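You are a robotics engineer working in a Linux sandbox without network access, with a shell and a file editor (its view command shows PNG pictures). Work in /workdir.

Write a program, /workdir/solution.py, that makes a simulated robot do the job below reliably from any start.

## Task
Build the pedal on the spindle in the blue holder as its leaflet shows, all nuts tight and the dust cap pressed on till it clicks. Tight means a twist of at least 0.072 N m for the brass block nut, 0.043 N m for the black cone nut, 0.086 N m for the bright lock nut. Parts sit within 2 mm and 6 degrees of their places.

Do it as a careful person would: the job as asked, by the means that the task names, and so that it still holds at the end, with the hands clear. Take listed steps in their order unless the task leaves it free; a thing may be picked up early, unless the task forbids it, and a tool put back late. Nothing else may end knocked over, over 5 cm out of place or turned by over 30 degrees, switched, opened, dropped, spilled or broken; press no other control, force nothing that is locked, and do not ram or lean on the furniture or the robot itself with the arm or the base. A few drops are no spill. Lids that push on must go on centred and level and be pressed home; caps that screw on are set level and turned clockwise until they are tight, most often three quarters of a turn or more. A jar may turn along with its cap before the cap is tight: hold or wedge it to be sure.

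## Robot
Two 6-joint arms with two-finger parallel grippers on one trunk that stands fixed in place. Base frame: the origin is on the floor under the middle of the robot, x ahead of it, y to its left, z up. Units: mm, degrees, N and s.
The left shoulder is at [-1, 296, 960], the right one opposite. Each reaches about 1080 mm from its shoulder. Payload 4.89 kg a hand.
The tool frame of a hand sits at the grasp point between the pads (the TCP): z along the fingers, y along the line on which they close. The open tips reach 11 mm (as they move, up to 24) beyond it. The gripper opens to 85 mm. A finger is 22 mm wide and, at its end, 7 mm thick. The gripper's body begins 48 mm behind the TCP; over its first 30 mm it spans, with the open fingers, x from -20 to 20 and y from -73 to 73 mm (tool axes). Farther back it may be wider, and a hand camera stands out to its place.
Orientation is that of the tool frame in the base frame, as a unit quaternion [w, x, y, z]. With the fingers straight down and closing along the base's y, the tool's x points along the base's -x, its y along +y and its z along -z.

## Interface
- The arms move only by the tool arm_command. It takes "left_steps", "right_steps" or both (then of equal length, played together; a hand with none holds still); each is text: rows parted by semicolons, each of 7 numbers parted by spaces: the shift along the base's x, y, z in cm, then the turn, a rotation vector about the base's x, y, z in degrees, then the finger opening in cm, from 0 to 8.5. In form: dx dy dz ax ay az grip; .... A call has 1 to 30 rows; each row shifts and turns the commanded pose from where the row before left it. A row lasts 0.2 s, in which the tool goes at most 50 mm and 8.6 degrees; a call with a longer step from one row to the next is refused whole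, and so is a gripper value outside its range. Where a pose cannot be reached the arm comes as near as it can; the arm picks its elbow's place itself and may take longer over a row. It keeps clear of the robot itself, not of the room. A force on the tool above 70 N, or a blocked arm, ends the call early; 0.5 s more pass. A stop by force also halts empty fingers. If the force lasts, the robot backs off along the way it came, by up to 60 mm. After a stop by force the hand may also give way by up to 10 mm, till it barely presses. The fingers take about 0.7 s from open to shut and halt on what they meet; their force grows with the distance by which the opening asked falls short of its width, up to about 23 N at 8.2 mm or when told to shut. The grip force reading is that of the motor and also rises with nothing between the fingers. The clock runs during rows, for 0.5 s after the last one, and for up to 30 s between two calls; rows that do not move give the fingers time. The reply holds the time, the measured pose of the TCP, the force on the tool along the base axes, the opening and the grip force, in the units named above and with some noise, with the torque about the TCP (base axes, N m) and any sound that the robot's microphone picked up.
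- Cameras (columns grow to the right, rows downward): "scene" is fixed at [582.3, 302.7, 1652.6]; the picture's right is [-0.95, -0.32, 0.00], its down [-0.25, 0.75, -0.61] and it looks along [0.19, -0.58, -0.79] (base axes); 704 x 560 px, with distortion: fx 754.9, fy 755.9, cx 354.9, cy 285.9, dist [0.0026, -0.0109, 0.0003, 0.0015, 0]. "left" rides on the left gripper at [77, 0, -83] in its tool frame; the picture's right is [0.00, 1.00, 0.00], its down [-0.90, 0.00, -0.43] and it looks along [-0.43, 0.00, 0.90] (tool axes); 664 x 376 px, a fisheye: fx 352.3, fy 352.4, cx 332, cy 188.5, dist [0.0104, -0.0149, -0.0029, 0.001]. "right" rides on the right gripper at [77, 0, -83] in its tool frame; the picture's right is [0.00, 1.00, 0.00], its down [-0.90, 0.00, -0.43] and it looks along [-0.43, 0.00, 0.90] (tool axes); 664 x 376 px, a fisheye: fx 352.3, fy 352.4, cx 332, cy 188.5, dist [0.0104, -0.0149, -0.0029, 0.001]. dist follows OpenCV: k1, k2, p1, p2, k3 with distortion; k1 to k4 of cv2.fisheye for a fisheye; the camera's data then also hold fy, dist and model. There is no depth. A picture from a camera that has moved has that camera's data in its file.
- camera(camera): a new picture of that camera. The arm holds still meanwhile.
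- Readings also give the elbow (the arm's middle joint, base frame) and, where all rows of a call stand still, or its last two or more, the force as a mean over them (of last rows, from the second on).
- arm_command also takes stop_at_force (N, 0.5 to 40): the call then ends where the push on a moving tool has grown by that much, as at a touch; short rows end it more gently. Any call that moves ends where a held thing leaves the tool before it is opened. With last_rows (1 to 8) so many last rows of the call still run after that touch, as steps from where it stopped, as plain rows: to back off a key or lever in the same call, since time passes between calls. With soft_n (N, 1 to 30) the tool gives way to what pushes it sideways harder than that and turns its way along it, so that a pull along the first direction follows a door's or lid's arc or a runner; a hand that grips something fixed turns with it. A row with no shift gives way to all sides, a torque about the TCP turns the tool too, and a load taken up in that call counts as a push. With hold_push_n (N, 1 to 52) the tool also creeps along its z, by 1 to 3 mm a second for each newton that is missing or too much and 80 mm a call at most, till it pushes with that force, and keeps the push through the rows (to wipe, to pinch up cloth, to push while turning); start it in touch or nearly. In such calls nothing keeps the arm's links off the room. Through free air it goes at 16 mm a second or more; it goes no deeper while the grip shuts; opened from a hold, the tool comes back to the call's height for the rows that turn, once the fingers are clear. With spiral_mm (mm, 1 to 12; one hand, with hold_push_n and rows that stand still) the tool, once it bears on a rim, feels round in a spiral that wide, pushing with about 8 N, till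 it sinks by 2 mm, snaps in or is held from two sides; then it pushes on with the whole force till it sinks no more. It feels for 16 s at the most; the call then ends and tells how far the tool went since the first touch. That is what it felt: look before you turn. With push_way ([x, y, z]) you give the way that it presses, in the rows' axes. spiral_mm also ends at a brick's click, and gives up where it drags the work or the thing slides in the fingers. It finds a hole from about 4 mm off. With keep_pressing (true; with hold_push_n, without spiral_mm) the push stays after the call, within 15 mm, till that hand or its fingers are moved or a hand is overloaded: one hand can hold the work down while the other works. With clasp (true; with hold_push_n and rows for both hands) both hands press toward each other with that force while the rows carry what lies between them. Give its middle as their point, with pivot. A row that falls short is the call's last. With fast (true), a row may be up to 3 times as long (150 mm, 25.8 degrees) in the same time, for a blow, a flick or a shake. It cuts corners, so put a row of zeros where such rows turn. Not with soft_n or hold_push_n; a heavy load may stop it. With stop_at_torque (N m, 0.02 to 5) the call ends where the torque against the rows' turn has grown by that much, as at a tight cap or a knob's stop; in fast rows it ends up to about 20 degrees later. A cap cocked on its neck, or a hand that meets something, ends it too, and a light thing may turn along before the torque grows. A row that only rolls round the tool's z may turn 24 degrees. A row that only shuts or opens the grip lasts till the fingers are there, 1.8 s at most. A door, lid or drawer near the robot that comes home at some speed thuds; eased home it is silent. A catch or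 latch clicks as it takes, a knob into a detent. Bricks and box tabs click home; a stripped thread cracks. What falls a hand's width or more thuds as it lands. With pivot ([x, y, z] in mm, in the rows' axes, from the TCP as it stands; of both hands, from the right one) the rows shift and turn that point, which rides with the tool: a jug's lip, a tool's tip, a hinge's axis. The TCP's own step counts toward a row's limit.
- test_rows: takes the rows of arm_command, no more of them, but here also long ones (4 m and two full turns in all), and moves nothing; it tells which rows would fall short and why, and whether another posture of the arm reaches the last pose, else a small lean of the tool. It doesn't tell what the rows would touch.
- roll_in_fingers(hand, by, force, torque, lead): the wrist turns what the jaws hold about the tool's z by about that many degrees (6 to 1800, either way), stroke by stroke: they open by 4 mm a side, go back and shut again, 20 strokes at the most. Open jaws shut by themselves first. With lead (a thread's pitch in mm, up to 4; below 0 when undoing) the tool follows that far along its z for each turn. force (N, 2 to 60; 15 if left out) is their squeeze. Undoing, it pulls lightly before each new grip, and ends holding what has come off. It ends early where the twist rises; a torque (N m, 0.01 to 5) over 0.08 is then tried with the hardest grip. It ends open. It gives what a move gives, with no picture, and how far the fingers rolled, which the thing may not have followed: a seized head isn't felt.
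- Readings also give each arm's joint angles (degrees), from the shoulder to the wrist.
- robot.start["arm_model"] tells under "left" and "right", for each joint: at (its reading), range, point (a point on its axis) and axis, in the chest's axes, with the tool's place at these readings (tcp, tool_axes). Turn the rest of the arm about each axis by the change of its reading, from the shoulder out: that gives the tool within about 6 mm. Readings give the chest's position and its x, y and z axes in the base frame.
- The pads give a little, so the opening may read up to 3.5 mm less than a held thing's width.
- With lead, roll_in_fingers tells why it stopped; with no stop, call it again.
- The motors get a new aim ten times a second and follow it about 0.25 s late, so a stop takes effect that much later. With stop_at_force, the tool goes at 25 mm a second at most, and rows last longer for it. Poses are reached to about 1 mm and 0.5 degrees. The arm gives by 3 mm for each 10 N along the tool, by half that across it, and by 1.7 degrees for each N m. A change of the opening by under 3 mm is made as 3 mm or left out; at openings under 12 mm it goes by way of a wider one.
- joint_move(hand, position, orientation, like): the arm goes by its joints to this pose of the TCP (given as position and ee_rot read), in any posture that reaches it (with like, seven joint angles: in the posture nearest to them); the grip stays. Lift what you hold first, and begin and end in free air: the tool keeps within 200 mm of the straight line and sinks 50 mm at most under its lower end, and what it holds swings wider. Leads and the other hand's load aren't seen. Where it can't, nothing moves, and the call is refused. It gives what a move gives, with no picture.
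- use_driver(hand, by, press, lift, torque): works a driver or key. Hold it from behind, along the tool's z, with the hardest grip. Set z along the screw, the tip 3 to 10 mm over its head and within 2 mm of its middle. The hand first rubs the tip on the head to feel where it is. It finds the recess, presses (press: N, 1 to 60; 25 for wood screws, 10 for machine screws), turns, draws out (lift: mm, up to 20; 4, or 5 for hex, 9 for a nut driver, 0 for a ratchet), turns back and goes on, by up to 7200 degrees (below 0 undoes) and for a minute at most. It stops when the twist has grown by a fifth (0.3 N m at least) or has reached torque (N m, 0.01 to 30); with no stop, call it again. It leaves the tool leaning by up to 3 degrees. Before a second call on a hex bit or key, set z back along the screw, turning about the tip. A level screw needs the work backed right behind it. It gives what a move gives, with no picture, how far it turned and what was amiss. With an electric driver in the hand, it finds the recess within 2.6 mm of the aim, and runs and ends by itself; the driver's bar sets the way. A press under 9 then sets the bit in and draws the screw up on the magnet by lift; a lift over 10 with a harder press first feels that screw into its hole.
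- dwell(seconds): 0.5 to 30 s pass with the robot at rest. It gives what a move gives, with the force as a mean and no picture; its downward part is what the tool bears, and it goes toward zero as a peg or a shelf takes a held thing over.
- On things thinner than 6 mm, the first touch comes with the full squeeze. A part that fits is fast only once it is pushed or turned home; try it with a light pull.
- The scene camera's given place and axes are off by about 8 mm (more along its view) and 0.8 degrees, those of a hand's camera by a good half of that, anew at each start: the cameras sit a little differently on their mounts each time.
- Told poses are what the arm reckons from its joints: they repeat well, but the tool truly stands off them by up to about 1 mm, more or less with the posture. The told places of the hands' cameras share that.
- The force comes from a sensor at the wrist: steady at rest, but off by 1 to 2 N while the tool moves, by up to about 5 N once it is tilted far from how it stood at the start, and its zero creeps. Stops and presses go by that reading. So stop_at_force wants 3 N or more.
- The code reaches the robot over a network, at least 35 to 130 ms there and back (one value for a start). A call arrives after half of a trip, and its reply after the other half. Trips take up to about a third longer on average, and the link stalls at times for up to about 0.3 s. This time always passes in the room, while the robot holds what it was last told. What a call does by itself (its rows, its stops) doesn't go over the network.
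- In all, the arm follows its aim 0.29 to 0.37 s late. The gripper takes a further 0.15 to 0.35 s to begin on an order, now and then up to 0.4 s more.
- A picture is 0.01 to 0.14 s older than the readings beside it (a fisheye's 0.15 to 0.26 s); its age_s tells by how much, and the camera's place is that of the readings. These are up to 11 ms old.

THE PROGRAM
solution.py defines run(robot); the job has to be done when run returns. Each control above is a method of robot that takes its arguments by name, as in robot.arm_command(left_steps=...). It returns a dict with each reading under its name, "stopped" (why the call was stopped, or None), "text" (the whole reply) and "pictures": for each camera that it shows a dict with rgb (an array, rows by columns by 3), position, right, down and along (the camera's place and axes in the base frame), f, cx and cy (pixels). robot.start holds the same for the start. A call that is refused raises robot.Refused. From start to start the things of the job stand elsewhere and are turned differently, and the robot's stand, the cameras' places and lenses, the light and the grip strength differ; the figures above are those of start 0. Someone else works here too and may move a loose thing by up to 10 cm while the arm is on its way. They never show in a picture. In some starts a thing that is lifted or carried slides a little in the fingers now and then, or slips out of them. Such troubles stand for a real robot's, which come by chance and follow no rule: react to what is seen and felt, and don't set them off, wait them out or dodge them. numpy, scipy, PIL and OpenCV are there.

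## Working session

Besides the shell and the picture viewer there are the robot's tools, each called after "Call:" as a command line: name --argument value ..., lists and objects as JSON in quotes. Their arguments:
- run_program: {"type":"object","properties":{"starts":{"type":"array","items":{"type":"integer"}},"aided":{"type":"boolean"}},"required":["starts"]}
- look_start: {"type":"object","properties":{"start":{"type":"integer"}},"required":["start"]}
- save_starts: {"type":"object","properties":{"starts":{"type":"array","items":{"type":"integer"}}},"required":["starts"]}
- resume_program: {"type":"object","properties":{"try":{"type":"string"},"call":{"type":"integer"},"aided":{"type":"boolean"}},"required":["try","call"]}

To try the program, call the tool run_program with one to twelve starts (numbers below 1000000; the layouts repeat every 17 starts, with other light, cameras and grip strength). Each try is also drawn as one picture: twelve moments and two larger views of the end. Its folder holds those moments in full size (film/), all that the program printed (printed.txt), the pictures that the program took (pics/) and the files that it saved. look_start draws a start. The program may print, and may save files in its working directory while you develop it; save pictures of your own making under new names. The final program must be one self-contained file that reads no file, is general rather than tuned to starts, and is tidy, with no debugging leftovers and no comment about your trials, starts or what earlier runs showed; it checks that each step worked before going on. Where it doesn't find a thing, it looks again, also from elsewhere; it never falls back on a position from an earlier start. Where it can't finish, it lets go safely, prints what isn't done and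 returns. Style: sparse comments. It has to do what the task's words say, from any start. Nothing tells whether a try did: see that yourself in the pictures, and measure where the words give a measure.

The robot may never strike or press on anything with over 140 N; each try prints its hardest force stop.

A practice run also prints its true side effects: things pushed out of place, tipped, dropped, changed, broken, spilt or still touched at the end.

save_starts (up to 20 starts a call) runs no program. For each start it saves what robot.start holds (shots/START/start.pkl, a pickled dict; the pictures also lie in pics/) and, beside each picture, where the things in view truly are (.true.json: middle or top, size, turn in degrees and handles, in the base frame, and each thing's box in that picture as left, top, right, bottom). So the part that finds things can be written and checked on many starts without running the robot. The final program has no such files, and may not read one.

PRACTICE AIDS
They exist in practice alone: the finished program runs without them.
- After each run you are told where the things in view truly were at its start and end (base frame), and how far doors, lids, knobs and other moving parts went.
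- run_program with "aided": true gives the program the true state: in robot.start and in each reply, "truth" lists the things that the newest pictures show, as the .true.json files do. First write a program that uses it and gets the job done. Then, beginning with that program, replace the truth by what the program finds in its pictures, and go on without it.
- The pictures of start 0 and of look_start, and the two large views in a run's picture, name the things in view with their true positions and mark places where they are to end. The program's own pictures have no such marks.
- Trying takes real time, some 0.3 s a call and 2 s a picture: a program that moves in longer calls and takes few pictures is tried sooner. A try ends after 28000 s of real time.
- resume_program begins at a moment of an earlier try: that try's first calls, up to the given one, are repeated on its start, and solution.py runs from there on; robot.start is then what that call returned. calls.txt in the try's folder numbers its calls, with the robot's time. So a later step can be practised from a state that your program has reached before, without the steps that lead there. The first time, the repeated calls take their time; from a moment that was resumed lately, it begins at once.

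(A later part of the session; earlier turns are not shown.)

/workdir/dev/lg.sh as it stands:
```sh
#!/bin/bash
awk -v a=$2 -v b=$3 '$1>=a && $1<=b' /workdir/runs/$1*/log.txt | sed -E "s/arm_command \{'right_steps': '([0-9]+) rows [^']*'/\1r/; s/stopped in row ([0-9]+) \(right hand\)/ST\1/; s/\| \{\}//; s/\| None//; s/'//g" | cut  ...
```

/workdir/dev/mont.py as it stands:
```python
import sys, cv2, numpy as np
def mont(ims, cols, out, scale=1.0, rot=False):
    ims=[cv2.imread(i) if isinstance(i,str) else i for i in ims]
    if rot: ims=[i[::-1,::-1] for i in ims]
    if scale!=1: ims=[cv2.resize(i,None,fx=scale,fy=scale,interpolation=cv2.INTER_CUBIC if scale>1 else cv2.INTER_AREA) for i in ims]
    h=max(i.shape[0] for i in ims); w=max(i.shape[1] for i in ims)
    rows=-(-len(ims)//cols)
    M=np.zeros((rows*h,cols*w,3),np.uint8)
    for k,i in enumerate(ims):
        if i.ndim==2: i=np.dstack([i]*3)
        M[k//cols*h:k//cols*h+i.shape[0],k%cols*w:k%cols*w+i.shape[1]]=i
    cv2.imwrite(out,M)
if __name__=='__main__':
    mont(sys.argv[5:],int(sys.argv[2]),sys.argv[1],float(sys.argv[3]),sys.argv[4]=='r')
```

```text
truly, at the end (base frame, mm): dust seal middle [625.0, -265.0, 772.0], turned -91.0 degrees; ball cage middle [625.0, -265.0, 776.0], turned -95.0 degrees; ball cage middle [646.0, -382.0, 759.0], turned -92.0 degrees; pedal cup middle [625.0, -265.0, 779.0], turned -93.0 degrees; pedal cup middle [583.0, -446.0, 758.0], turned -92.0 degrees; pedal cage frame middle [837.0, -91.0, 753.0], turned -102.0 degrees; chrome barrel middle [627.0, -153.0, 792.0], turned -85.0 degrees; tread block middle [460.0, -10.0, 781.0], turned -80.0 degrees; tread block middle [488.0, -146.0, 752.0], turned 75.0 degrees; outer end plate middle [688.0, -50.0, 759.0],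 turned -85.0 degrees; spindle washer middle [643.0, -512.0, 758.0], turned -92.0 degrees; brass block nut middle [440.0, -264.0, 805.0], turned -120.0 degrees; brass block nut middle [567.0, -91.0, 761.0], turned -85.0 degrees; black cone nut middle [645.0, -447.0, 761.0], turned -92.0 degrees; bright lock nut middle [708.0, -504.0, 760.0], turned -92.0 degrees; black dust cap middle [760.0, -276.0, 752.0], turned 125.0 degrees
9.0, 743.0], 0.11), (0.21, [579.0, -15.0, 754.0], 0.1), (0.21, [534.0, -19.0, 752.0], 0.26), (0.19, [204.0, -81.0, 744.0], 0.16), (0.18, [580.0, 35.0, 743.0], 0.36)]
  inspect brass nut [ 620.18 -241.97  769.  ] [ 0.38 -0.03 -0.61] tilt 0.0 [0.61] 0.58
  choose brass nut 96 None
  choose brass nut 948 (5.7, 12.649999999999999, 'pitch', -10, 'on pad', array([ 4.6,  0. , -0.3]), 139, 22.65, array([0., 0., 1.]))
  pre brass nut [-0.78  0.35  0.  ] 0.72
  width 12.9 12.649999999999999 [ 0.59 -0.1   0.1 ] [-0.17 -0.04 -0.35]
  inhand [-0.88  0.57  0.  ] [0. 0.] 0.59 [-0.87  0.55  0.  ] [-3.2 -0. ] 0.64
  set [ 0.31  0.08 -0.72] tilt 0.0 0.0
  inspect brass nut [ 439.98 -265.26  744.  ] [ 0.16 -0.2  -0.  ] tilt 0.0 [0.63] 0.63
  choose brass nut 96 (1.7, 11, 'pitch', -35, 'on pad', array([-7.9, -0. , -1.6]), 61, 21, array([0., 0., 1.]))
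  pre brass nut [0.44 0.53 0.  ] 0.58
  width 10.7 11 [-0.22  0.1  -0.64] [ 1.02  0.45 -2.47]
............................................................................................................................................................................................................................................................................................................................................................................................................................................................................................................................................................................................................................................................................................................................................................................................................................................................................................................................................................................................................................................................................................................................................................................................................................................................................................................................................................................................................................................................................................................................................................
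 4 ['lower cup 1 fitted at 257', 'brass nut 2 in hand: True']

start 82: the program ran to its end; ended at 421 s after 299 calls; force stops 0; side effects: pd washer is still touched; picture: runs/070_start82/film.png
truly, at the start (base frame, mm): dust seal middle [566.0, -582.0, 759.0], turned -102.0 degrees; ball cage middle [580.0, -518.0, 759.0], turned -102.0 degrees; ball cage middle [716.0, -480.0, 759.0], turned -102.0 degrees; pedal cup middle [628.0, -595.0, 762.0], turned -102.0 degrees; pedal cup middle [642.0, -531.0, 758.0], turned -102.0 degrees; pedal cage frame middle [550.0, -380.0, 751.0], turned -109.0 degrees; chrome barrel middle [540.0, -299.0, 792.0], turned -69.0 degrees; tread block middle [774.0, -337.0, 781.0], turned 45.0 degrees; tread block middle [359.0, -217.0, 751.0], turned -88.0 degrees; outer end plate middle [570.0, -183.0, 759.0], turned -69.0 degrees; spindle washer middle [689.0, -607.0, 758.0], turned -102.0 degrees; brass block nut middle [443.0, -200.0, 761.0], turned -69.0 degrees; brass block nut middle [464.0, -256.0, 761.0], turned -69.0 degrees; black cone nut middle [702.0, -544.0, 761.0], turned -102.0 degrees; bright lock nut middle [754.0, -611.0, 760.0], turned -102.0 degrees; black dust cap middle [763.0, -386.0, 752.0], turned 74.0 degrees
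truly, at the end (base frame, mm): dust seal middle [675.0, -365.0, 772.0], turned -103.0 degrees; ball cage middle [579.0, -518.0, 759.0], turned -102.0 degrees; ball cage middle [715.0, -480.0, 759.0], turned -102.0 degrees; pedal cup middle [628.0, -595.0, 762.0], turned -102.0 degrees; pedal cup middle [641.0, -531.0, 758.0], turned -102.0 degrees; pedal cage frame middle [550.0, -380.0, 751.0], turned -109.0 degrees; chrome barrel middle [540.0, -299.0, 792.0], turned -69.0 degrees; tread block middle [774.0, -337.0, 781.0], turned 45.0 degrees; tread block middle [359.0, -217.0, 751.0], turned -88.0 degrees; outer end plate middle [570.0, -183.0, 759.0], turned -69.0 degrees; spindle washer middle [687.0, -608.0, 819.0], turned -93.0 degrees; brass block nut middle [443.0, -200.0, 761.0], turned -69.0 degrees; brass block nut middle [464.0, -256.0, 761.0], turned -69.0 degrees; black cone nut middle [702.0, -544.0, 761.0], turned -102.0 degrees; bright lock nut middle [754.0, -611.0, 760.0], turned -102.0 degrees; black dust cap middle [763.0, -386.0, 752.0], turned 74.0 degrees
  home 0.54 0.59
  choose dust seal 312 (0.8, 22, 'pitch', -35, 'on pad', array([-7.5,  0. , -2.4]), 93, 32, array([0., 0., 1.]))
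  pre dust seal [-1.27 -1.31  0.  ] 0.66
  width 22.1 22 [0.15 0.14 0.41] [-0.45  2.09  2.57]
  inhand [0.32 0.33 0.  ] [0. 0.] 0.74 [0.33 0.33 0.  ] [-0.8 -0. ] 0.74
  rod 28 [-0.1  0.1] 0.87
  lower 31.0 end 32.4 [-0.14 -0.42] [0.3 2.2 4.1]
  seal [-0.42  0.38 -0.02] 0.3 -104.0 0.71
== washer
  choose washer 312 (0.0, 15.8, 'pitch', -35, 'on pad', array([-7.5,  0. , -2.4]), 93, 25.8, array([0., 0., 1.]))
  pre washer [-0.53  0.76  0.  ] 0.92
  width 16.1 15.8 [-0.19  0.47  0.17] [0.01 2.62 2.63]
  DROP washer 1 [ 687.87 -607.37  816.74] call 208
Trying again: dropped on purpose
  home 0.5 0.51
  choose washer 312 (0.0, 15.8, 'pitch', -35, 'on pad', array([-7.5,  0. , -2.4]), 93, 25.8, array([0., 0., 1.]))
  pre washer [-1.03  0.24  0.  ] 0.92
  width 15.6 15.8 [-0.19 -1.01 -0.73] [0.08 2.43 2.62]
............................................................................................................................................................................................................................................................................................................................................................................................................................................................................................................................................................................................................................................................................................................................................................................................................................................................................................................................................................................................................................................................................................................................................................................................................................................................................................................................................................................................................................................................................................................................................................
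 3 ['dust seal 1 fitted at 197', 'washer 1 in hand: True']

start 83: the program ran to its end; ended at 666 s after 431 calls; force stops 0; side effects: pd lock is still touched; picture: runs/070_start83/film.png
truly, at the start (base frame, mm): dust seal middle [676.0, -518.0, 759.0], turned -96.0 degrees; ball cage middle [683.0, -453.0, 759.0], turned -96.0 degrees; ball cage middle [814.0, -401.0, 759.0], turned -96.0 degrees; pedal cup middle [739.0, -524.0, 762.0], turned -96.0 degrees; pedal cup middle [746.0, -459.0, 758.0], turned -96.0 degrees; pedal cage frame middle [772.0, -292.0, 790.0], turned -69.0 degrees; chrome barrel middle [793.0, -151.0, 792.0], turned -88.0 degrees; tread block middle [1012.0, -106.0, 779.0], turned -176.0 degrees; tread block middle [663.0, -157.0, 781.0], turned 178.0 degrees; outer end plate middle [860.0, -52.0, 759.0], turned -88.0 degrees; spindle washer middle [801.0, -530.0, 758.0], turned -96.0 degrees; brass block nut middle [734.0, -26.0, 761.0], turned -88.0 degrees; brass block nut middle [736.0, -86.0, 761.0], turned -88.0 degrees; black cone nut middle [807.0, -466.0, 761.0], turned -96.0 degrees; bright lock nut middle [866.0, -527.0, 760.0], turned -96.0 degrees; black dust cap middle [884.0, -202.0, 753.0], turned -4.0 degrees
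truly, at the end (base frame, mm): dust seal middle [825.0, -265.0, 772.0], turned -90.0 degrees; ball cage middle [825.0, -265.0, 776.0], turned -68.0 degrees; ball cage middle [814.0, -401.0, 759.0], turned -96.0 degrees; pedal cup middle [739.0, -524.0, 762.0], turned -96.0 degrees; pedal cup middle [746.0, -459.0, 758.0], turned -96.0 degrees; pedal cage frame middle [772.0, -292.0, 790.0], turned -69.0 degrees; chrome barrel middle [793.0, -151.0, 792.0], turned -88.0 degrees; tread block middle [1012.0, -106.0, 779.0], turned -176.0 degrees; tread block middle [663.0, -157.0, 781.0], turned 178.0 degrees; outer end plate middle [860.0, -52.0, 759.0], turned -88.0 degrees; spindle washer middle [801.0, -530.0, 758.0], turned -96.0 degrees; brass block nut middle [734.0, -26.0, 761.0], turned -88.0 degrees; brass block nut middle [736.0, -86.0, 761.0], turned -88.0 degrees; black cone nut middle [807.0, -466.0, 761.0], turned -96.0 degrees; bright lock nut middle [866.0, -527.0, 820.0], turned -96.0 degrees; black dust cap middle [884.0, -202.0, 753.0], turned -4.0 degrees
age 312 (19.8, 16.4, 'pitch', -38, 'on pad', array([-10.4,   0. ,  -0.5]), 90, 26.4, array([0., 0., 1.]))
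  pre ball cage [-0.64 -0.15  0.  ] 0.72
  width 15.1 16.4 [-0.34 -0.31 -0.74] [-0.82 -0.04  1.64]
  inhand [ 0.3   0.35 -0.  ] [0. 0.] 0.84 [ 0.3   0.35 -0.  ] [ 0.8 -0. ] 0.84
  rod 28 [-0.2  -0.03] 0.85
  lower 34.3 end 34.2 [0.18 0.04] [-0.8  0.   1.6]
  probe ball cage 0.8 [-0.4  0.1  1.7] 12.8
== lock nut
  choose lock nut 96 (-0.5, 12, 'pitch', -35, 'on pad', array([-6.3,  0. , -3.3]), 84, 22, array([0., 0., 1.]))
  pre lock nut [-0.53  0.37  0.  ] 0.76
  width 12.1 12 [ 0.21 -0.18 -0.04] [-0.24 -0.29  1.06]
  DROP lock nut 0 [ 865.91 -526.74  767.  ] call 340
Trying again: dropped on purpose
  home 0.48 0.47
  choose lock nut 96 (-0.5, 12, 'pitch', -35, 'on pad', array([-6.3,  0. , -3.3]), 84, 22, array([0., 0., 1.]))
  pre lock nut [-0.37  0.11  0.  ] 0.71
  width 12.1 12 [-0.06  0.16  0.26] [-0.05  0.03  1.56]
............................................................................................................................................................................................................................................................................................................................................................................................................................................................................................................................................................................................................................................................................................................................................................................................................................................................................................................................................................................................................................................................................................................................................................................................................................................................................................................................................................................................................................................................................................................................................................
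 2 ['ball cage 2 fitted at 328', 'lock nut 0 in hand: True']

start 85: the program ran to its end; ended at 562 s after 357 calls; force stops 0; side effects: pd washer is still touched; picture: runs/070_start85/film.png
truly, at the start (base frame, mm): dust seal middle [774.0, -515.0, 759.0], turned -77.0 degrees; ball cage middle [760.0, -451.0, 759.0], turned -77.0 degrees; ball cage middle [867.0, -360.0, 759.0], turned -77.0 degrees; pedal cup middle [836.0, -500.0, 762.0], turned -77.0 degrees; pedal cup middle [821.0, -437.0, 758.0], turned -77.0 degrees; pedal cage frame middle [932.0, -219.0, 790.0], turned -145.0 degrees; chrome barrel middle [769.0, -149.0, 792.0], turned -94.0 degrees; tread block middle [992.0, -8.0, 781.0], turned -93.0 degrees; tread block middle [989.0, -118.0, 762.0], turned -5.0 degrees; outer end plate middle [846.0, -57.0, 759.0], turned -94.0 degrees; spindle washer middle [896.0, -486.0, 758.0], turned -77.0 degrees; brass block nut middle [724.0, -18.0, 761.0], turned -94.0 degrees; brass block nut middle [719.0, -78.0, 761.0], turned -94.0 degrees; black cone nut middle [881.0, -423.0, 761.0], turned -77.0 degrees; bright lock nut middle [957.0, -462.0, 760.0], turned -77.0 degrees; black dust cap middle [717.0, -261.0, 752.0], turned -77.0 degrees
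truly, at the end (base frame, mm): dust seal middle [825.0, -265.0, 772.0], turned -76.0 degrees; ball cage middle [825.0, -265.0, 776.0], turned -68.0 degrees; pedal cup middle [825.0, -264.0, 779.0], turned -79.0 degrees; pedal cup middle [821.0, -437.0, 758.0], turned -77.0 degrees; pedal cage frame middle [932.0, -219.0, 790.0], turned -145.0 degrees; chrome barrel middle [769.0, -149.0, 792.0], turned -94.0 degrees; tread block middle [992.0, -8.0, 781.0], turned -93.0 degrees; tread block middle [989.0, -118.0, 762.0], turned -5.0 degrees; outer end plate middle [846.0, -57.0, 759.0], turned -94.0 degrees; spindle washer middle [895.0, -487.0, 818.0], turned -87.0 degrees; brass block nut middle [724.0, -18.0, 761.0], turned -94.0 degrees; brass block nut middle [719.0, -78.0, 761.0], turned -94.0 degrees; black cone nut middle [881.0, -423.0, 761.0], turned -77.0 degrees; bright lock nut middle [957.0, -462.0, 760.0], turned -77.0 degrees; black dust cap middle [717.0, -261.0, 752.0], turned -77.0 degrees; bearing board middle [852.0, -430.0, 750.0], turned -77.0 degrees
me 0.44 0.43
  choose lower cup 312 (1.2, 22, 'pitch', -35, 'on pad', array([-4.9, -0. , -6.2]), 88, 32, array([0., 0., 1.]))
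  pre lower cup [ 0.11 -0.5   0.  ] 0.37
  width 22.4 22 [ 0.07 -0.16  0.21] [1.59 1.19 1.15]
  inhand [-0.27  0.15 -0.  ] [0. 0.] 0.36 [-0.28  0.23 -0.  ] [ 3. -0.] 0.36
  rod 28 [ 0.42 -0.05] 0.86
  lower 35.9 end 37.3 [ 0.16 -0.31] [1.7 0.5 1. ]
  probe lower cup 0.2 [1.7 0.8 1.7] 15.1
== washer
  choose washer 312 (0.0, 15.8, 'pitch', -35, 'on pad', array([-7.5, -0. , -2.4]), 88, 25.8, array([0., 0., 1.]))
  pre washer [-0.08  0.34  0.  ] 0.91
  width 15.7 15.8 [-0.58  0.8   0.77] [1.29 1.46 1.14]
  DROP washer 0 [ 894.64 -486.04  766.81] call 266
Trying again: dropped on purpose
  home 0.4 0.41
  choose washer 312 (0.0, 15.8, 'pitch', -35, 'on pad', array([-7.5, -0. , -2.4]), 88, 25.8, array([0., 0., 1.]))
  pre washer [-0.31 -0.15  0.  ] 0.91
  width 15.7 15.8 [-0.44 -0.51 -0.03] [1.98 0.6  0.33]
............................................................................................................................................................................................................................................................................................................................................................................................................................................................................................................................................................................................................................................................................................................................................................................................................................................................................................................................................................................................................................................................................................................................................................................................................................................................................................................................................................................................................................................................................................................................................................
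 6 ['lower cup 0 fitted at 254', 'washer 0 in hand: True']

start 87: the program ran to its end; ended at 1018 s after 620 calls; force stops 0; side effects: none; picture: runs/070_start87/film.png
truly, at the start (base frame, mm): dust seal middle [485.0, -507.0, 759.0], turned -89.0 degrees; ball cage middle [484.0, -442.0, 759.0], turned -89.0 degrees; ball cage middle [608.0, -376.0, 759.0], turned -89.0 degrees; pedal cup middle [548.0, -507.0, 762.0], turned -89.0 degrees; pedal cup middle [547.0, -442.0, 758.0], turned -89.0 degrees; pedal cage frame middle [794.0, -263.0, 790.0], turned 174.0 degrees; chrome barrel middle [664.0, -167.0, 792.0], turned -87.0 degrees; tread block middle [607.0, -279.0, 781.0], turned -92.0 degrees; tread block middle [724.0, -303.0, 781.0], turned -110.0 degrees; outer end plate middle [729.0, -66.0, 759.0], turned -87.0 degrees; spindle washer middle [610.0, -506.0, 758.0], turned -89.0 degrees; brass block nut middle [602.0, -43.0, 761.0], turned -87.0 degrees; brass block nut middle [606.0, -103.0, 761.0], turned -87.0 degrees; black cone nut middle [609.0, -441.0, 761.0], turned -89.0 degrees; bright lock nut middle [674.0, -496.0, 760.0], turned -89.0 degrees; black dust cap middle [406.0, -135.0, 752.0], turned -145.0 degrees
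truly, at the end (base frame, mm): 
0], 0.15), (0.11, [234.0, -145.0, 741.0], 0.1), (0.1, [979.0, 84.0, 735.0], 0.17)]
  inspect washer [ 675.94 -238.84  766.58] [ 0.22  0.09 -0.45] tilt 1.1 [0.67] 0.67
  choose washer 312 None
  choose washer 468 None
Trying again: the washer cannot be reached
  inspect washer [ 675.87 -238.74  766.  ] [-0.06  0.1  -0.58] tilt 0.0 [0.67] 0.63
  home 0.4 0.18
  dropped [(0.67, [676.0, -239.0, 767.0], 0.69), (0.11, [578.0, -27.0, 748.0], 0.19), (0.1, [628.0, -25.0, 748.0], 0.13), (0.1, [899.0, 132.0, 747.0], 0.09), (0.1, [950.0, 72.0, 739.0], 0.18), (0.1, [629.0, -53.0, 750.0], 0.06), (0.1, [1029.0, 215.0, 736.0], 0.11), (0.09, [605.0, -26.0, 748.0], 0.18)]
  inspect washer [ 676.04 -238.87  766.  ] [ 0.45  0.1  -0.64] tilt 0.0 [0.63] 0.59
  inspect washer [ 675.92 -238.93  766.55] [-0.01 -0.1  -0.04] tilt 1.6 [0.65] 0.65
  inspect washer [ 605.66 -507.8   758.69] [-2.13 -1.57  0.69] tilt 38.6 [0.16, 0.29] 0.29
.................................................................................................................................................................................................................................................................................................................................................................................................................................................................................................................................................................................................................................................................................................................................................................................................................................................................................................................................................................................................................................................................................................................................................................................................................................................................................................................................................................................................................................................................................................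...........................................................
 0 ['ball cage 0 fitted at 232', "STOPPED SystemExit('call or time limit')"]

start 91: the program ran to its end; ended at 510 s after 327 calls; force stops 0; side effects: pd cone is still touched; picture: runs/070_start91/film.png
truly, at the start (base frame, mm): dust seal middle [530.0, -642.0, 759.0], turned -90.0 degrees; ball cage middle [530.0, -577.0, 759.0], turned -90.0 degrees; ball cage middle [655.0, -511.0, 759.0], turned -90.0 degrees; pedal cup middle [593.0, -642.0, 762.0], turned -90.0 degrees; pedal cup middle [593.0, -577.0, 758.0], turned -90.0 degrees; pedal cage frame middle [812.0, -455.0, 790.0], turned 166.0 degrees; chrome barrel middle [715.0, -290.0, 792.0], turned -92.0 degrees; tread block middle [786.0, -399.0, 781.0], turned -37.0 degrees; tread block middle [546.0, -231.0, 781.0], turned -114.0 degrees; outer end plate middle [788.0, -196.0, 759.0], turned -92.0 degrees; spindle washer middle [655.0, -641.0, 758.0], turned -90.0 degrees; brass block nut middle [665.0, -161.0, 761.0], turned -92.0 degrees; brass block nut middle [662.0, -221.0, 761.0], turned -92.0 degrees; black cone nut middle [655.0, -576.0, 761.0], turned -90.0 degrees; bright lock nut middle [720.0, -631.0, 760.0], turned -90.0 degrees; black dust cap middle [851.0, -391.0, 752.0], turned 140.0 degrees
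truly, at the end (base frame, mm): dust seal middle [725.0, -415.0, 772.0], turned -75.0 degrees; ball cage middle [725.0, -414.0, 776.0], turned -95.0 degrees; ball cage middle [655.0, -512.0, 759.0], turned -90.0 degrees; pedal cup middle [593.0, -642.0, 762.0], turned -90.0 degrees; pedal cup middle [593.0, -577.0, 758.0], turned -90.0 degrees; pedal cage frame middle [812.0, -455.0, 790.0], turned 166.0 degrees; chrome barrel middle [715.0, -290.0, 792.0], turned -92.0 degrees; tread block middle [786.0, -399.0, 781.0], turned -37.0 degrees; tread block middle [546.0, -231.0, 781.0], turned -114.0 degrees; outer end plate middle [788.0, -196.0, 759.0], turned -92.0 degrees; spindle washer middle [655.0, -642.0, 758.0], turned -90.0 degrees; brass block nut middle [665.0, -161.0, 761.0], turned -92.0 degrees; brass block nut middle [662.0, -221.0, 761.0], turned -92.0 degrees; black cone nut middle [655.0, -576.0, 821.0], turned -93.0 degrees; bright lock nut middle [720.0, -631.0, 760.0], turned -90.0 degrees; black dust cap middle [851.0, -391.0, 752.0], turned 140.0 degrees

  choose ball cage 312 (1.0, 16.4, 'pitch', -35, 'on pad', array([-7.5,  0. , -2.4]), 90, 26.4, array([0., 0., 1.]))
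  pre ball cage [ 0.82 -0.53  0.  ] 0.74
  width 16.3 16.4 [ 0.36 -0.46 -0.02] [ 0.43 -0.39  0.66]
  inhand [ 0.06  0.22 -0.  ] [0. 0.] 0.66 [ 0.19  0.2  -0.  ] [-5.5  0. ] 0.75
  rod 28 [0.23 0.54] 0.83
  lower 36.1 end 37.2 [ 0.02 -0.  ] [0.1 0.  3.4]
  probe ball cage 1.3 [ 0.2 -0.3  0.7] 12.5
== cone nut
  choose cone nut 96 (-0.5, 13, 'pitch', -35, 'on pad', array([-6.1,  0. , -3.3]), 90, 23, array([0., 0., 1.]))
  pre cone nut [0.4  0.85 0.  ] 0.61
  width 13.2 13 [-0.09  0.54 -0.24] [ 0.39 -0.07  0.7 ]
  DROP cone nut 1 [ 653.95 -576.92  817.58] call 236
Trying again: dropped on purpose
  home 0.56 0.51
  choose cone nut 96 (-0.5, 13, 'pitch', -35, 'on pad', array([-6.1,  0. , -3.3]), 90, 23, array([0., 0., 1.]))
  pre cone nut [0.12 1.12 0.  ] 0.48
  width 13.2 13 [-0.18 -0.13  0.06] [0.68 0.17 0.51]
............................................................................................................................................................................................................................................................................................................................................................................................................................................................................................................................................................................................................................................................................................................................................................................................................................................................................................................................................................................................................................................................................................................................................................................................................................................................................................................................................................................................................................................................................................................................................................
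 1 ['ball cage 1 fitted at 225', 'cone nut 1 in hand: True']

start 93: the program ran to its end; ended at 512 s after 339 calls; force stops 0; side effects: pd plate is still touched; picture: runs/070_start93/film.png
truly, at the start (base frame, mm): dust seal middle [634.0, -627.0, 759.0], turned -77.0 degrees; ball cage middle [619.0, -563.0, 759.0], turned -77.0 degrees; ball cage middle [726.0, -472.0, 759.0], turned -77.0 degrees; pedal cup middle [695.0, -613.0, 762.0], turned -77.0 degrees; pedal cup middle [680.0, -549.0, 758.0], turned -77.0 degrees; pedal cage frame middle [679.0, -301.0, 764.0], turned -128.0 degrees; chrome barrel middle [701.0, -246.0, 792.0], turned -90.0 degrees; tread block middle [837.0, -318.0, 781.0], turned -170.0 degrees; tread block middle [936.0, -104.0, 752.0], turned -81.0 degrees; outer end plate middle [772.0, -150.0, 759.0], turned -90.0 degrees; spindle washer middle [755.0, -599.0, 758.0], turned -77.0 degrees; brass block nut middle [647.0, -119.0, 761.0], turned -90.0 degrees; brass block nut middle [646.0, -179.0, 761.0], turned -90.0 degrees; black cone nut middle [741.0, -535.0, 761.0], turned -77.0 degrees; bright lock nut middle [816.0, -575.0, 760.0], turned -77.0 degrees; black dust cap middle [770.0, -274.0, 761.0], turned -164.0 degrees
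truly, at the end (base frame, mm): dust seal middle [725.0, -364.0, 772.0], turned -76.0 degrees; ball cage middle [725.0, -365.0, 776.0], turned 160.0 degrees; ball cage middle [726.0, -472.0, 759.0], turned -77.0 degrees; pedal cup middle [695.0, -613.0, 762.0], turned -77.0 degrees; pedal cup middle [680.0, -549.0, 758.0], turned -77.0 degrees; pedal cage frame middle [679.0, -301.0, 764.0], turned -128.0 degrees; chrome barrel middle [701.0, -246.0, 792.0], turned -90.0 degrees; tread block middle [837.0, -318.0, 781.0], turned -170.0 degrees; tread block middle [936.0, -104.0, 752.0], turned -81.0 degrees; outer end plate middle [774.0, -150.0, 819.0], turned -91.0 degrees; spindle washer middle [755.0, -599.0, 758.0], turned -77.0 degrees; brass block nut middle [647.0, -119.0, 761.0], turned -90.0 degrees; brass block nut middle [646.0, -179.0, 761.0], turned -90.0 degrees; black cone nut middle [741.0, -535.0, 761.0], turned -77.0 degrees; bright lock nut middle [816.0, -575.0, 760.0], turned -77.0 degrees; black dust cap middle [770.0, -274.0, 761.0], turned -164.0 degrees
 cage [-0.58 -0.09  0.  ] 0.79
  width 16.0 16.4 [ 0.22 -0.19 -1.44] [2.55 0.69 3.55]
  inhand [ 2.33 -0.1  -0.  ] [0. 0.] 0.78 [ 2.38 -0.1  -0.  ] [-3.1 -0. ] 0.83
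  rod 28 [-0.35  0.37] 0.87
  lower 34.9 end 35.2 [0.74 0.27] [2.7 0.4 1.4]
  probe ball cage 0.7 [3.2 1.1 0.5] 14.8
  !! 235 ['stopped in row 1 (right hand): the held thing left the tool; the commanded pose is now the measured one']
== end plate
  choose end plate 20 (0.0, 27.8, 'pitch', -30, 'on pad', array([-6.8,  0. , -2.4]), 90, 37.8, array([0., 0., 1.]))
  pre end plate [-2.72  0.13  0.  ] 0.87
  width 28.1 27.8 [0.71 0.63 0.19] [2.6  0.51 0.5 ]
  DROP end plate 1 [ 772.14 -150.    818.3 ] call 248
Trying again: dropped on purpose
  home 0.72 0.73
  choose end plate 20 (0.0, 27.8, 'pitch', -30, 'on pad', array([-6.8,  0. , -2.4]), 90, 37.8, array([0., 0., 1.]))
  pre end plate [-2.63  0.29  0.  ] 0.88
  width 28.1 27.8 [-0.31  0.17  0.39] [2.98 0.06 0.77]
............................................................................................................................................................................................................................................................................................................................................................................................................................................................................................................................................................................................................................................................................................................................................................................................................................................................................................................................................................................................................................................................................................................................................................................................................................................................................................................................................................................................................................................................................................................................................................
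 7 ['ball cage 1 fitted at 237', 'end plate 1 in hand: True']

start 94: the program ran to its end; ended at 522 s after 341 calls; force stops 0; side effects: pd barrel is still touched; picture: runs/070_start94/film.png
truly, at the start (base frame, mm): dust seal middle [547.0, -614.0, 759.0], turned -96.0 degrees; ball cage middle [554.0, -549.0, 759.0], turned -96.0 degrees; ball cage middle [685.0, -497.0, 759.0], turned -96.0 degrees; pedal cup middle [610.0, -620.0, 762.0], turned -96.0 degrees; pedal cup middle [617.0, -556.0, 758.0], turned -96.0 degrees; pedal cage frame middle [850.0, -341.0, 790.0], turned -151.0 degrees; chrome barrel middle [716.0, -246.0, 792.0], turned -94.0 degrees; tread block middle [597.0, -318.0, 781.0], turned -145.0 degrees; tread block middle [790.0, -417.0, 781.0], turned 26.0 degrees; outer end plate middle [792.0, -154.0, 759.0], turned -94.0 degrees; spindle washer middle [672.0, -627.0, 758.0], turned -96.0 degrees; brass block nut middle [669.0, -116.0, 761.0], turned -94.0 degrees; brass block nut middle [665.0, -176.0, 761.0], turned -94.0 degrees; black cone nut middle [679.0, -562.0, 761.0], turned -96.0 degrees; bright lock nut middle [737.0, -624.0, 760.0], turned -96.0 degrees; black dust cap middle [715.0, -204.0, 761.0], turned 27.0 degrees
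truly, at the end (base frame, mm): dust seal middle [725.0, -364.0, 772.0], turned -89.0 degrees; ball cage middle [725.0, -365.0, 776.0], turned -170.0 degrees; ball cage middle [687.0, -497.0, 760.0], turned -96.0 degrees; pedal cup middle [612.0, -620.0, 764.0], turned -96.0 degrees; pedal cup middle [618.0, -556.0, 758.0], turned -97.0 degrees; pedal cage frame middle [850.0, -341.0, 790.0], turned -151.0 degrees; chrome barrel middle [716.0, -246.0, 852.0], turned -93.0 degrees; tread block middle [597.0, -318.0, 781.0], turned -145.0 degrees; tread block middle [790.0, -417.0, 781.0], turned 26.0 degrees; outer end plate middle [792.0, -154.0, 759.0], turned -94.0 degrees; spindle washer middle [674.0, -627.0, 759.0], turned -95.0 degrees; brass block nut middle [669.0, -116.0, 761.0], turned -94.0 degrees; brass block nut middle [665.0, -176.0, 761.0], turned -94.0 degrees; black cone nut middle [679.0, -562.0, 761.0], turned -97.0 degrees; bright lock nut middle [739.0, -624.0, 760.0], turned -97.0 degrees; black dust cap middle [715.0, -204.0, 761.0], turned 27.0 degrees
 [0.46, 0.47] 0.43
  choose ball cage 312 (19.5, 16.4, 'pitch', -38, 'on pad', array([-10.4,   0. ,  -0.5]), 90, 26.4, array([0., 0., 1.]))
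  pre ball cage [ 0.16 -0.26  0.  ] 0.64
  width 16.4 16.4 [ 0.18 -0.39 -0.94] [0.55 0.53 3.55]
  inhand [ 0.03 -0.06 -0.  ] [0. 0.] 0.78 [ 0.03 -0.06 -0.  ] [0. 0.] 0.78
  rod 28 [0.17 0.11] 0.86
  lower 34.4 end 35.2 [ 0.05 -0.27] [0.4 0.  4.1]
  probe ball cage 1.3 [0.6 0.5 2.6] 12.0
== barrel
  choose barrel 336 (0.5, 16, 'pitch', -15, 'on pad', array([-8.3,  0. , 19.4]), 86, 26, array([0., 0., 1.]))
  pre barrel [-1.74 -0.6   0.  ] 0.4
  width 15.6 16 [-0.2   0.24 -0.06] [0.42 0.61 0.78]
  DROP barrel 1 [ 714.3  -245.99  812.2 ] call 250
Trying again: dropped on purpose
  home 0.45 0.46
  choose barrel 336 (0.5, 16, 'pitch', -15, 'on pad', array([-8.3,  0. , 19.4]), 86, 26, array([0., 0., 1.]))
  pre barrel [-1.   -0.82  0.  ] 0.42
  width 15.6 16 [ 0.86 -0.04  0.34] [0.31 0.79 0.68]
............................................................................................................................................................................................................................................................................................................................................................................................................................................................................................................................................................................................................................................................................................................................................................................................................................................................................................................................................................................................................................................................................................................................................................................................................................................................................................................................................................................................................................................................................................................................................................
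 8 ['ball cage 2 fitted at 239', 'barrel 1 in hand: True']
```

```bash
cd /workdir; cp dev/old/v14/solution.py solution.py; for s in 80 87; do echo == $s; sed -n '/DROP \(dust\|washer\)/,$p' runs/070_start$s/printed.txt | grep -v "dropped \[" | cut -c1-150 | head -36; done; grep -n "^== ball" -A12 runs/070_start94/printed.txt | cut -c1-170; ls runs/070_start80/ov_* | wc -l;  ls runs/070_start87/ov_* | wc -l; R=runs/070_start80; python dev/mont.py pics/m.png 4 0.8 n $R/ov_00[3-9].png runs/070_start87/ov_014.png
```

```text
== 80
  DROP dust seal 2 [ 724.43 -336.58  896.36] call 91
  !! 92 ['heard: thud']
Trying again: dropped on purpose
  home 0.49 0.29
  inspect dust seal [ 797.26 -416.77  742.3 ] [-0.05  0.03  0.3 ] tilt 0.0 [0.65] 0.63
  choose dust seal 312 (20.3, 22, 'pitch', -38, 'on pad', array([-10.2,   0. ,  -0.7]), -30, 32, array([0., 0., 1.]))
  pre dust seal [0.44 0.22 0.  ] 0.76
  width 14.0 22 [-0.07 -0.01 -0.51] [-1.1   0.24 -0.78]
Trying again: the fingers did not get the dust seal
  inspect dust seal [ 797.2  -416.55  742.3 ] [-0.49 -0.01  0.  ] tilt 0.0 [0.66] 0.66
  choose dust seal 312 (20.3, 22, 'pitch', -38, 'on pad', array([-10.2,   0. ,  -0.7]), -30, 32, array([0., 0., 1.]))
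  pre dust seal [ 0.13 -0.    0.  ] 0.76
  width 14.4 22 [ 0.48 -0.2  -0.71] [-1.29  0.27 -0.34]
Trying again: the fingers did not get the dust seal
  inspect dust seal [ 796.92 -416.68  742.3 ] [-0.41 -0.13  0.  ] tilt 0.0 [0.64] 0.6
  choose dust seal 312 (20.3, 22, 'pitch', -38, 'on pad', array([-10.2,   0. ,  -0.7]), -30, 32, array([0., 0., 1.]))
  pre dust seal [ 0.57 -0.04  0.  ] 0.78
  width 14.8 22 [-0.08  0.07 -0.81] [-0.82  1.12  0.4 ]
Trying again: the fingers did not get the dust seal
  inspect dust seal [ 796.94 -416.23  742.3 ] [-0.56  0.49  0.  ] tilt 0.0 [0.66] 0.66
  choose dust seal 312 (20.3, 22, 'pitch', -38, 'on pad', array([-10.2,   0. ,  -0.7]), -30, 32, array([0., 0., 1.]))
  pre dust seal [0.2  0.03 0.  ] 0.77
  width 14.0 22 [-0.01 -0.55 -0.41] [-1.26  0.47  0.35]
Trying again: the fingers did not get the dust seal
  inspect dust seal [ 796.68 -416.45  742.3 ] [-0.46 -0.25  0.  ] tilt 0.0 [0.65] 0.64
  home 0.49 0.3
  inspect dust seal [ 796.68 -416.61  742.3 ] [-0.12  0.21  0.74] tilt 0.0 [0.68] 0.67
  inspect dust seal [ 796.98 -416.52  742.3 ] [-0.15 -0.33  0.  ] tilt 0.0 [0.67] 0.65
  inspect dust seal [ 593.07 -637.23  762.68] [ 1.13 -1.32  3.39] tilt 43.3 [0.23, 0.26] 0.26
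  home 0.49 0.32
  inspect dust seal [ 796.69 -416.58  742.3 ] [-0.05  0.1   0.2 ] tilt 0.0 [0.65] 0.65
  inspect dust seal [ 796.82 -416.59  742.3 ] [-0.31 -0.39  0.  ] tilt 0.0 [0.68] 0.68
  choose dust seal 312 (20.3, 22, 'pitch', -38, 'on pad', array([-10.2,   0. ,  -0.7]), -30, 32, array([0., 0., 1.]))
  pre dust seal [0.19 0.18 0.  ] 0.75
  width 14.4 22 [ 0.51  0.05 -1.01] [-0.54  0.36  0.06]
Trying again: the fingers did not get the dust seal
== 87
  DROP washer 2 [ 674.9  -236.94  899.73] call 244
  !! 245 ['heard: thud']
Trying again: dropped on purpose
  home 0.4 0.19
  inspect washer [ 675.92 -238.72  766.55] [ 0.12  0.17 -0.33] tilt 0.4 [0.69] 0.69
  choose washer 312 None
  choose washer 480 None
Trying again: the washer cannot be reached
  inspect washer [ 675.96 -239.06  766.  ] [ 0.04 -0.34 -0.55] tilt 0.0 [0.68] 0.65
  choose washer 312 None
  choose washer 432 None
Trying again: the washer cannot be reached
  inspect washer [ 676.05 -239.05  766.  ] [0.1  0.01 0.  ] tilt 0.0 [0.68] 0.63
  choose washer 312 None
  choose washer 432 None
Trying again: the washer cannot be reached
  inspect washer [ 676.15 -238.94  766.  ] [0.09 0.11 0.  ] tilt 0.0 [0.64] 0.6
  home 0.4 0.21
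  inspect washer [ 675.94 -238.84  766.58] [ 0.22  0.09 -0.45] tilt 1.1 [0.67] 0.67
  choose washer 312 None
  choose washer 468 None
Trying again: the washer cannot be reached
  inspect washer [ 675.87 -238.74  766.  ] [-0.06  0.1  -0.58] tilt 0.0 [0.67] 0.63
  home 0.4 0.18
  inspect washer [ 676.04 -238.87  766.  ] [ 0.45  0.1  -0.64] tilt 0.0 [0.63] 0.59
  inspect washer [ 675.92 -238.93  766.55] [-0.01 -0.1  -0.04] tilt 1.6 [0.65] 0.65
  inspect washer [ 605.66 -507.8   758.69] [-2.13 -1.57  0.69] tilt 38.6 [0.16, 0.29] 0.29
......................................................................................................................................................
 0 ['ball cage 0 fitted at 232', "STOPPED SystemExit('call or time limit')"]
14:== ball cage
15-  choose ball cage 312 (1.0, 16.4, 'pitch', -35, 'on pad', array([-7.5,  0. , -2.4]), 84, 26.4, array([0., 0., 1.]))
16-  pre ball cage [2.28 0.08 0.  ] 0.37
17-  width 16.4 16.4 [-0.02  0.23  0.48] [0.41 0.19 2.08]
18-  inhand [-2.29 -0.55  0.  ] [0. 0.] 0.3 [-6.13  0.5  -0.  ] [ 0.7 -0. ] 0.66
19-  rod 28 [0.17 0.21] 0.85
20-  DROP ball cage 2 [ 724.21 -342.73  896.01] call 120
21-  !! 121 ['heard: thud']
22-Trying again: dropped on purpose
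23-  home 0.4 0.26
24-  dropped [(0.55, [726.0, -101.0, 751.0], 0.45), (0.24, [725.0, -361.0, 768.0], 0.43), (0.17, [885.0, -29.0, 748.0], 0.07), (0.16, [698.0, -102.0, 748.0], 0.12), (0.14
25-  inspect ball cage [ 725.66 -100.75  750.8 ] [0.02 0.44 0.07] tilt 0.0 [0.46, 0.47] 0.43
26-  choose ball cage 312 (19.5, 16.4, 'pitch', -38, 'on pad', array([-10.4,   0. ,  -0.5]), 90, 26.4, array([0., 0., 1.]))
47
36
```

View /workdir/pics/m.png

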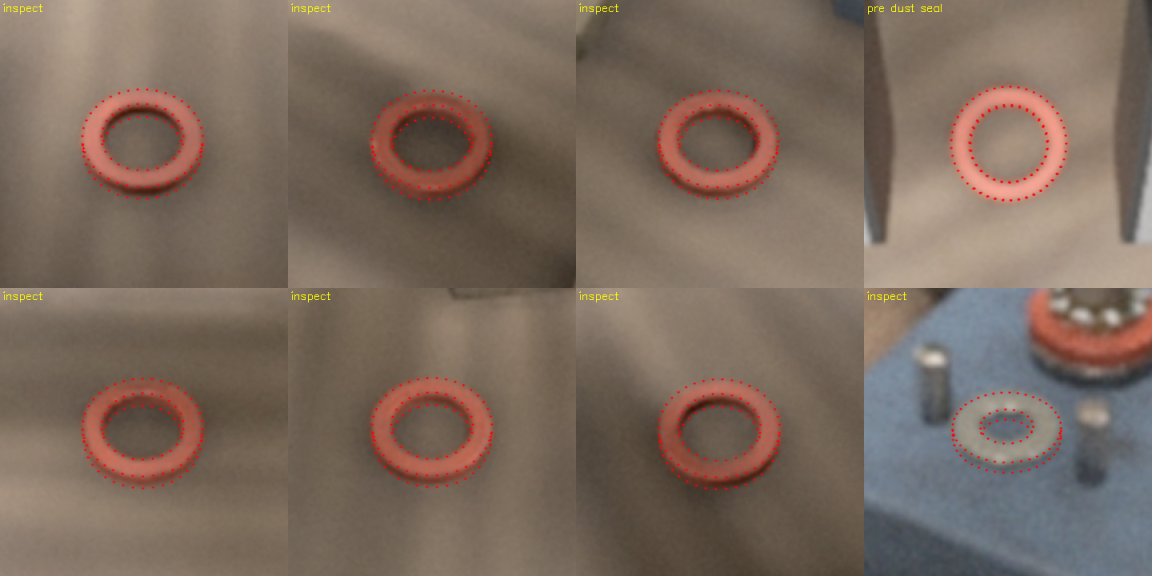

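```bash
cd /workdir; bash dev/lg.sh 070_start80 82 91 140; echo; n=$(grep -n " w 14.0 " runs/070_start80/log.txt | awk -F'[: ]' '$2>100{print $2; exit}'); bash dev/lg.sh 070_start80 $((n-4)) $((n+4)) 140; sed -n '/def fingers/,/^$/p' dev/p1_arm.py; grep -h -A2 "choose dust seal.*-38" runs/*/printed.txt | grep width | cut -c1-60 | head -20
```

```text
82 128.2 8r, stop_at_force: 6} -> p [592.8, -631.5, 790.2] w 32.0 F [0.0, 0.0, 1.5] M [0.13, 0.02, 0.02]  
83 130.2 6r, stop_at_force: 6} -> p [592.8, -630.2, 783.6] w 32.0 F [0.8, -0.8, 1.7] M [0.23, 0.09, -0.04]  
84 131.5 3r, stop_at_force: 6} -> p [592.2, -631.3, 781.0] w 32.0 F [0.4, -0.7, 1.6] M [0.19, 0.06, -0.03]  
85 132.8 1r} -> p [592.2, -631.3, 781.0] w 22.0 F [0.85, -0.69, 1.81] M [0.18, 0.13, -0.07]  
86 134.0 2r} -> p [592.2, -631.3, 781.0] w 22.0 F [0.81, -0.71, 1.79] M [0.22, 0.08, -0.05]  
87 135.5 4r, stop_at_force: 20} -> p [592.1, -631.4, 790.9] w 22.0 F [-0.5, 0.0, 0.9] M [0.06, -0.03, 0.02]  
88 137.2 5r} -> p [592.2, -631.1, 840.4] w 22.0 F [0.3, -0.8, 0.3] M [0.12, 0.06, -0.02]  
89 144.1 18r} -> p [724.8, -331.6, 920.1] w 22.0 F [0.2, -0.9, 0.8] M [0.14, 0.05, -0.03]  
90 145.1 1r} -> p [724.8, -331.8, 920.1] w 22.0 F [0.31, -1.0, 1.1] M [0.16, 0.1, -0.05]  

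187 281.3 5r, stop_at_force: 6} -> p [803.5, -419.3, 769.2] w 32.0 F [-1.0, 0.5, -1.3] M [0.05, -0.08, -0.03]  
188 282.5 2r, stop_at_force: 6} -> p [803.0, -419.5, 766.5] w 32.0 F [-0.8, 0.5, -1.2] M [0.06, -0.05, -0.03]  
189 283.8 1r} -> p [803.0, -419.5, 766.4] w 25.9 F [-0.85, 0.37, -1.15] M [0.08, -0.06, -0.04]  
190 285.8 6r, stop_at_force: 3} -> p [802.8, -419.4, 765.7] w 25.9 F [-0.8, 0.3, -0.7] M [0.1, -0.03, -0.05] | ST6: the force on the tool ch
191 287.8 1r} -> p [802.9, -419.6, 766.2] w 14.0 F [-1.0, 0.19, -0.78] M [0.06, -0.05, -0.03]  
192 288.9 2r} -> p [802.9, -419.6, 766.2] w 14.0 F [-1.1, 0.24, -0.78] M [0.07, -0.05, -0.04]  
193 290.3 1r} -> p [802.9, -419.7, 765.4] w 32.0 F [-1.14, 0.22, -0.44] M [0.07, -0.07, -0.05]  
194 292.0 5r} -> p [803.1, -419.8, 810.7] w 32.0 F [-1.2, 0.3, -1.6] M [0.09, -0.07, -0.09]  
195 293.1 2r} -> p [803.0, -419.8, 810.5] w 32.0 F [-1.09, 0.35, -1.6] M [0.07, -0.04, -0.07]  
    def fingers(self, opening):
        if abs(opening - self.grip) > 0.1:
            self.rows(np.zeros(3), grip=opening)

  width 14.0 22 [-0.07 -0.01 -0.51] [-1.1   0.24 -0.78]
  width 14.4 22 [ 0.48 -0.2  -0.71] [-1.29  0.27 -0.34]
  width 14.8 22 [-0.08  0.07 -0.81] [-0.82  1.12  0.4 ]
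  width 14.0 22 [-0.01 -0.55 -0.41] [-1.26  0.47  0.35]
  width 14.4 22 [ 0.51  0.05 -1.01] [-0.54  0.36  0.06]
```

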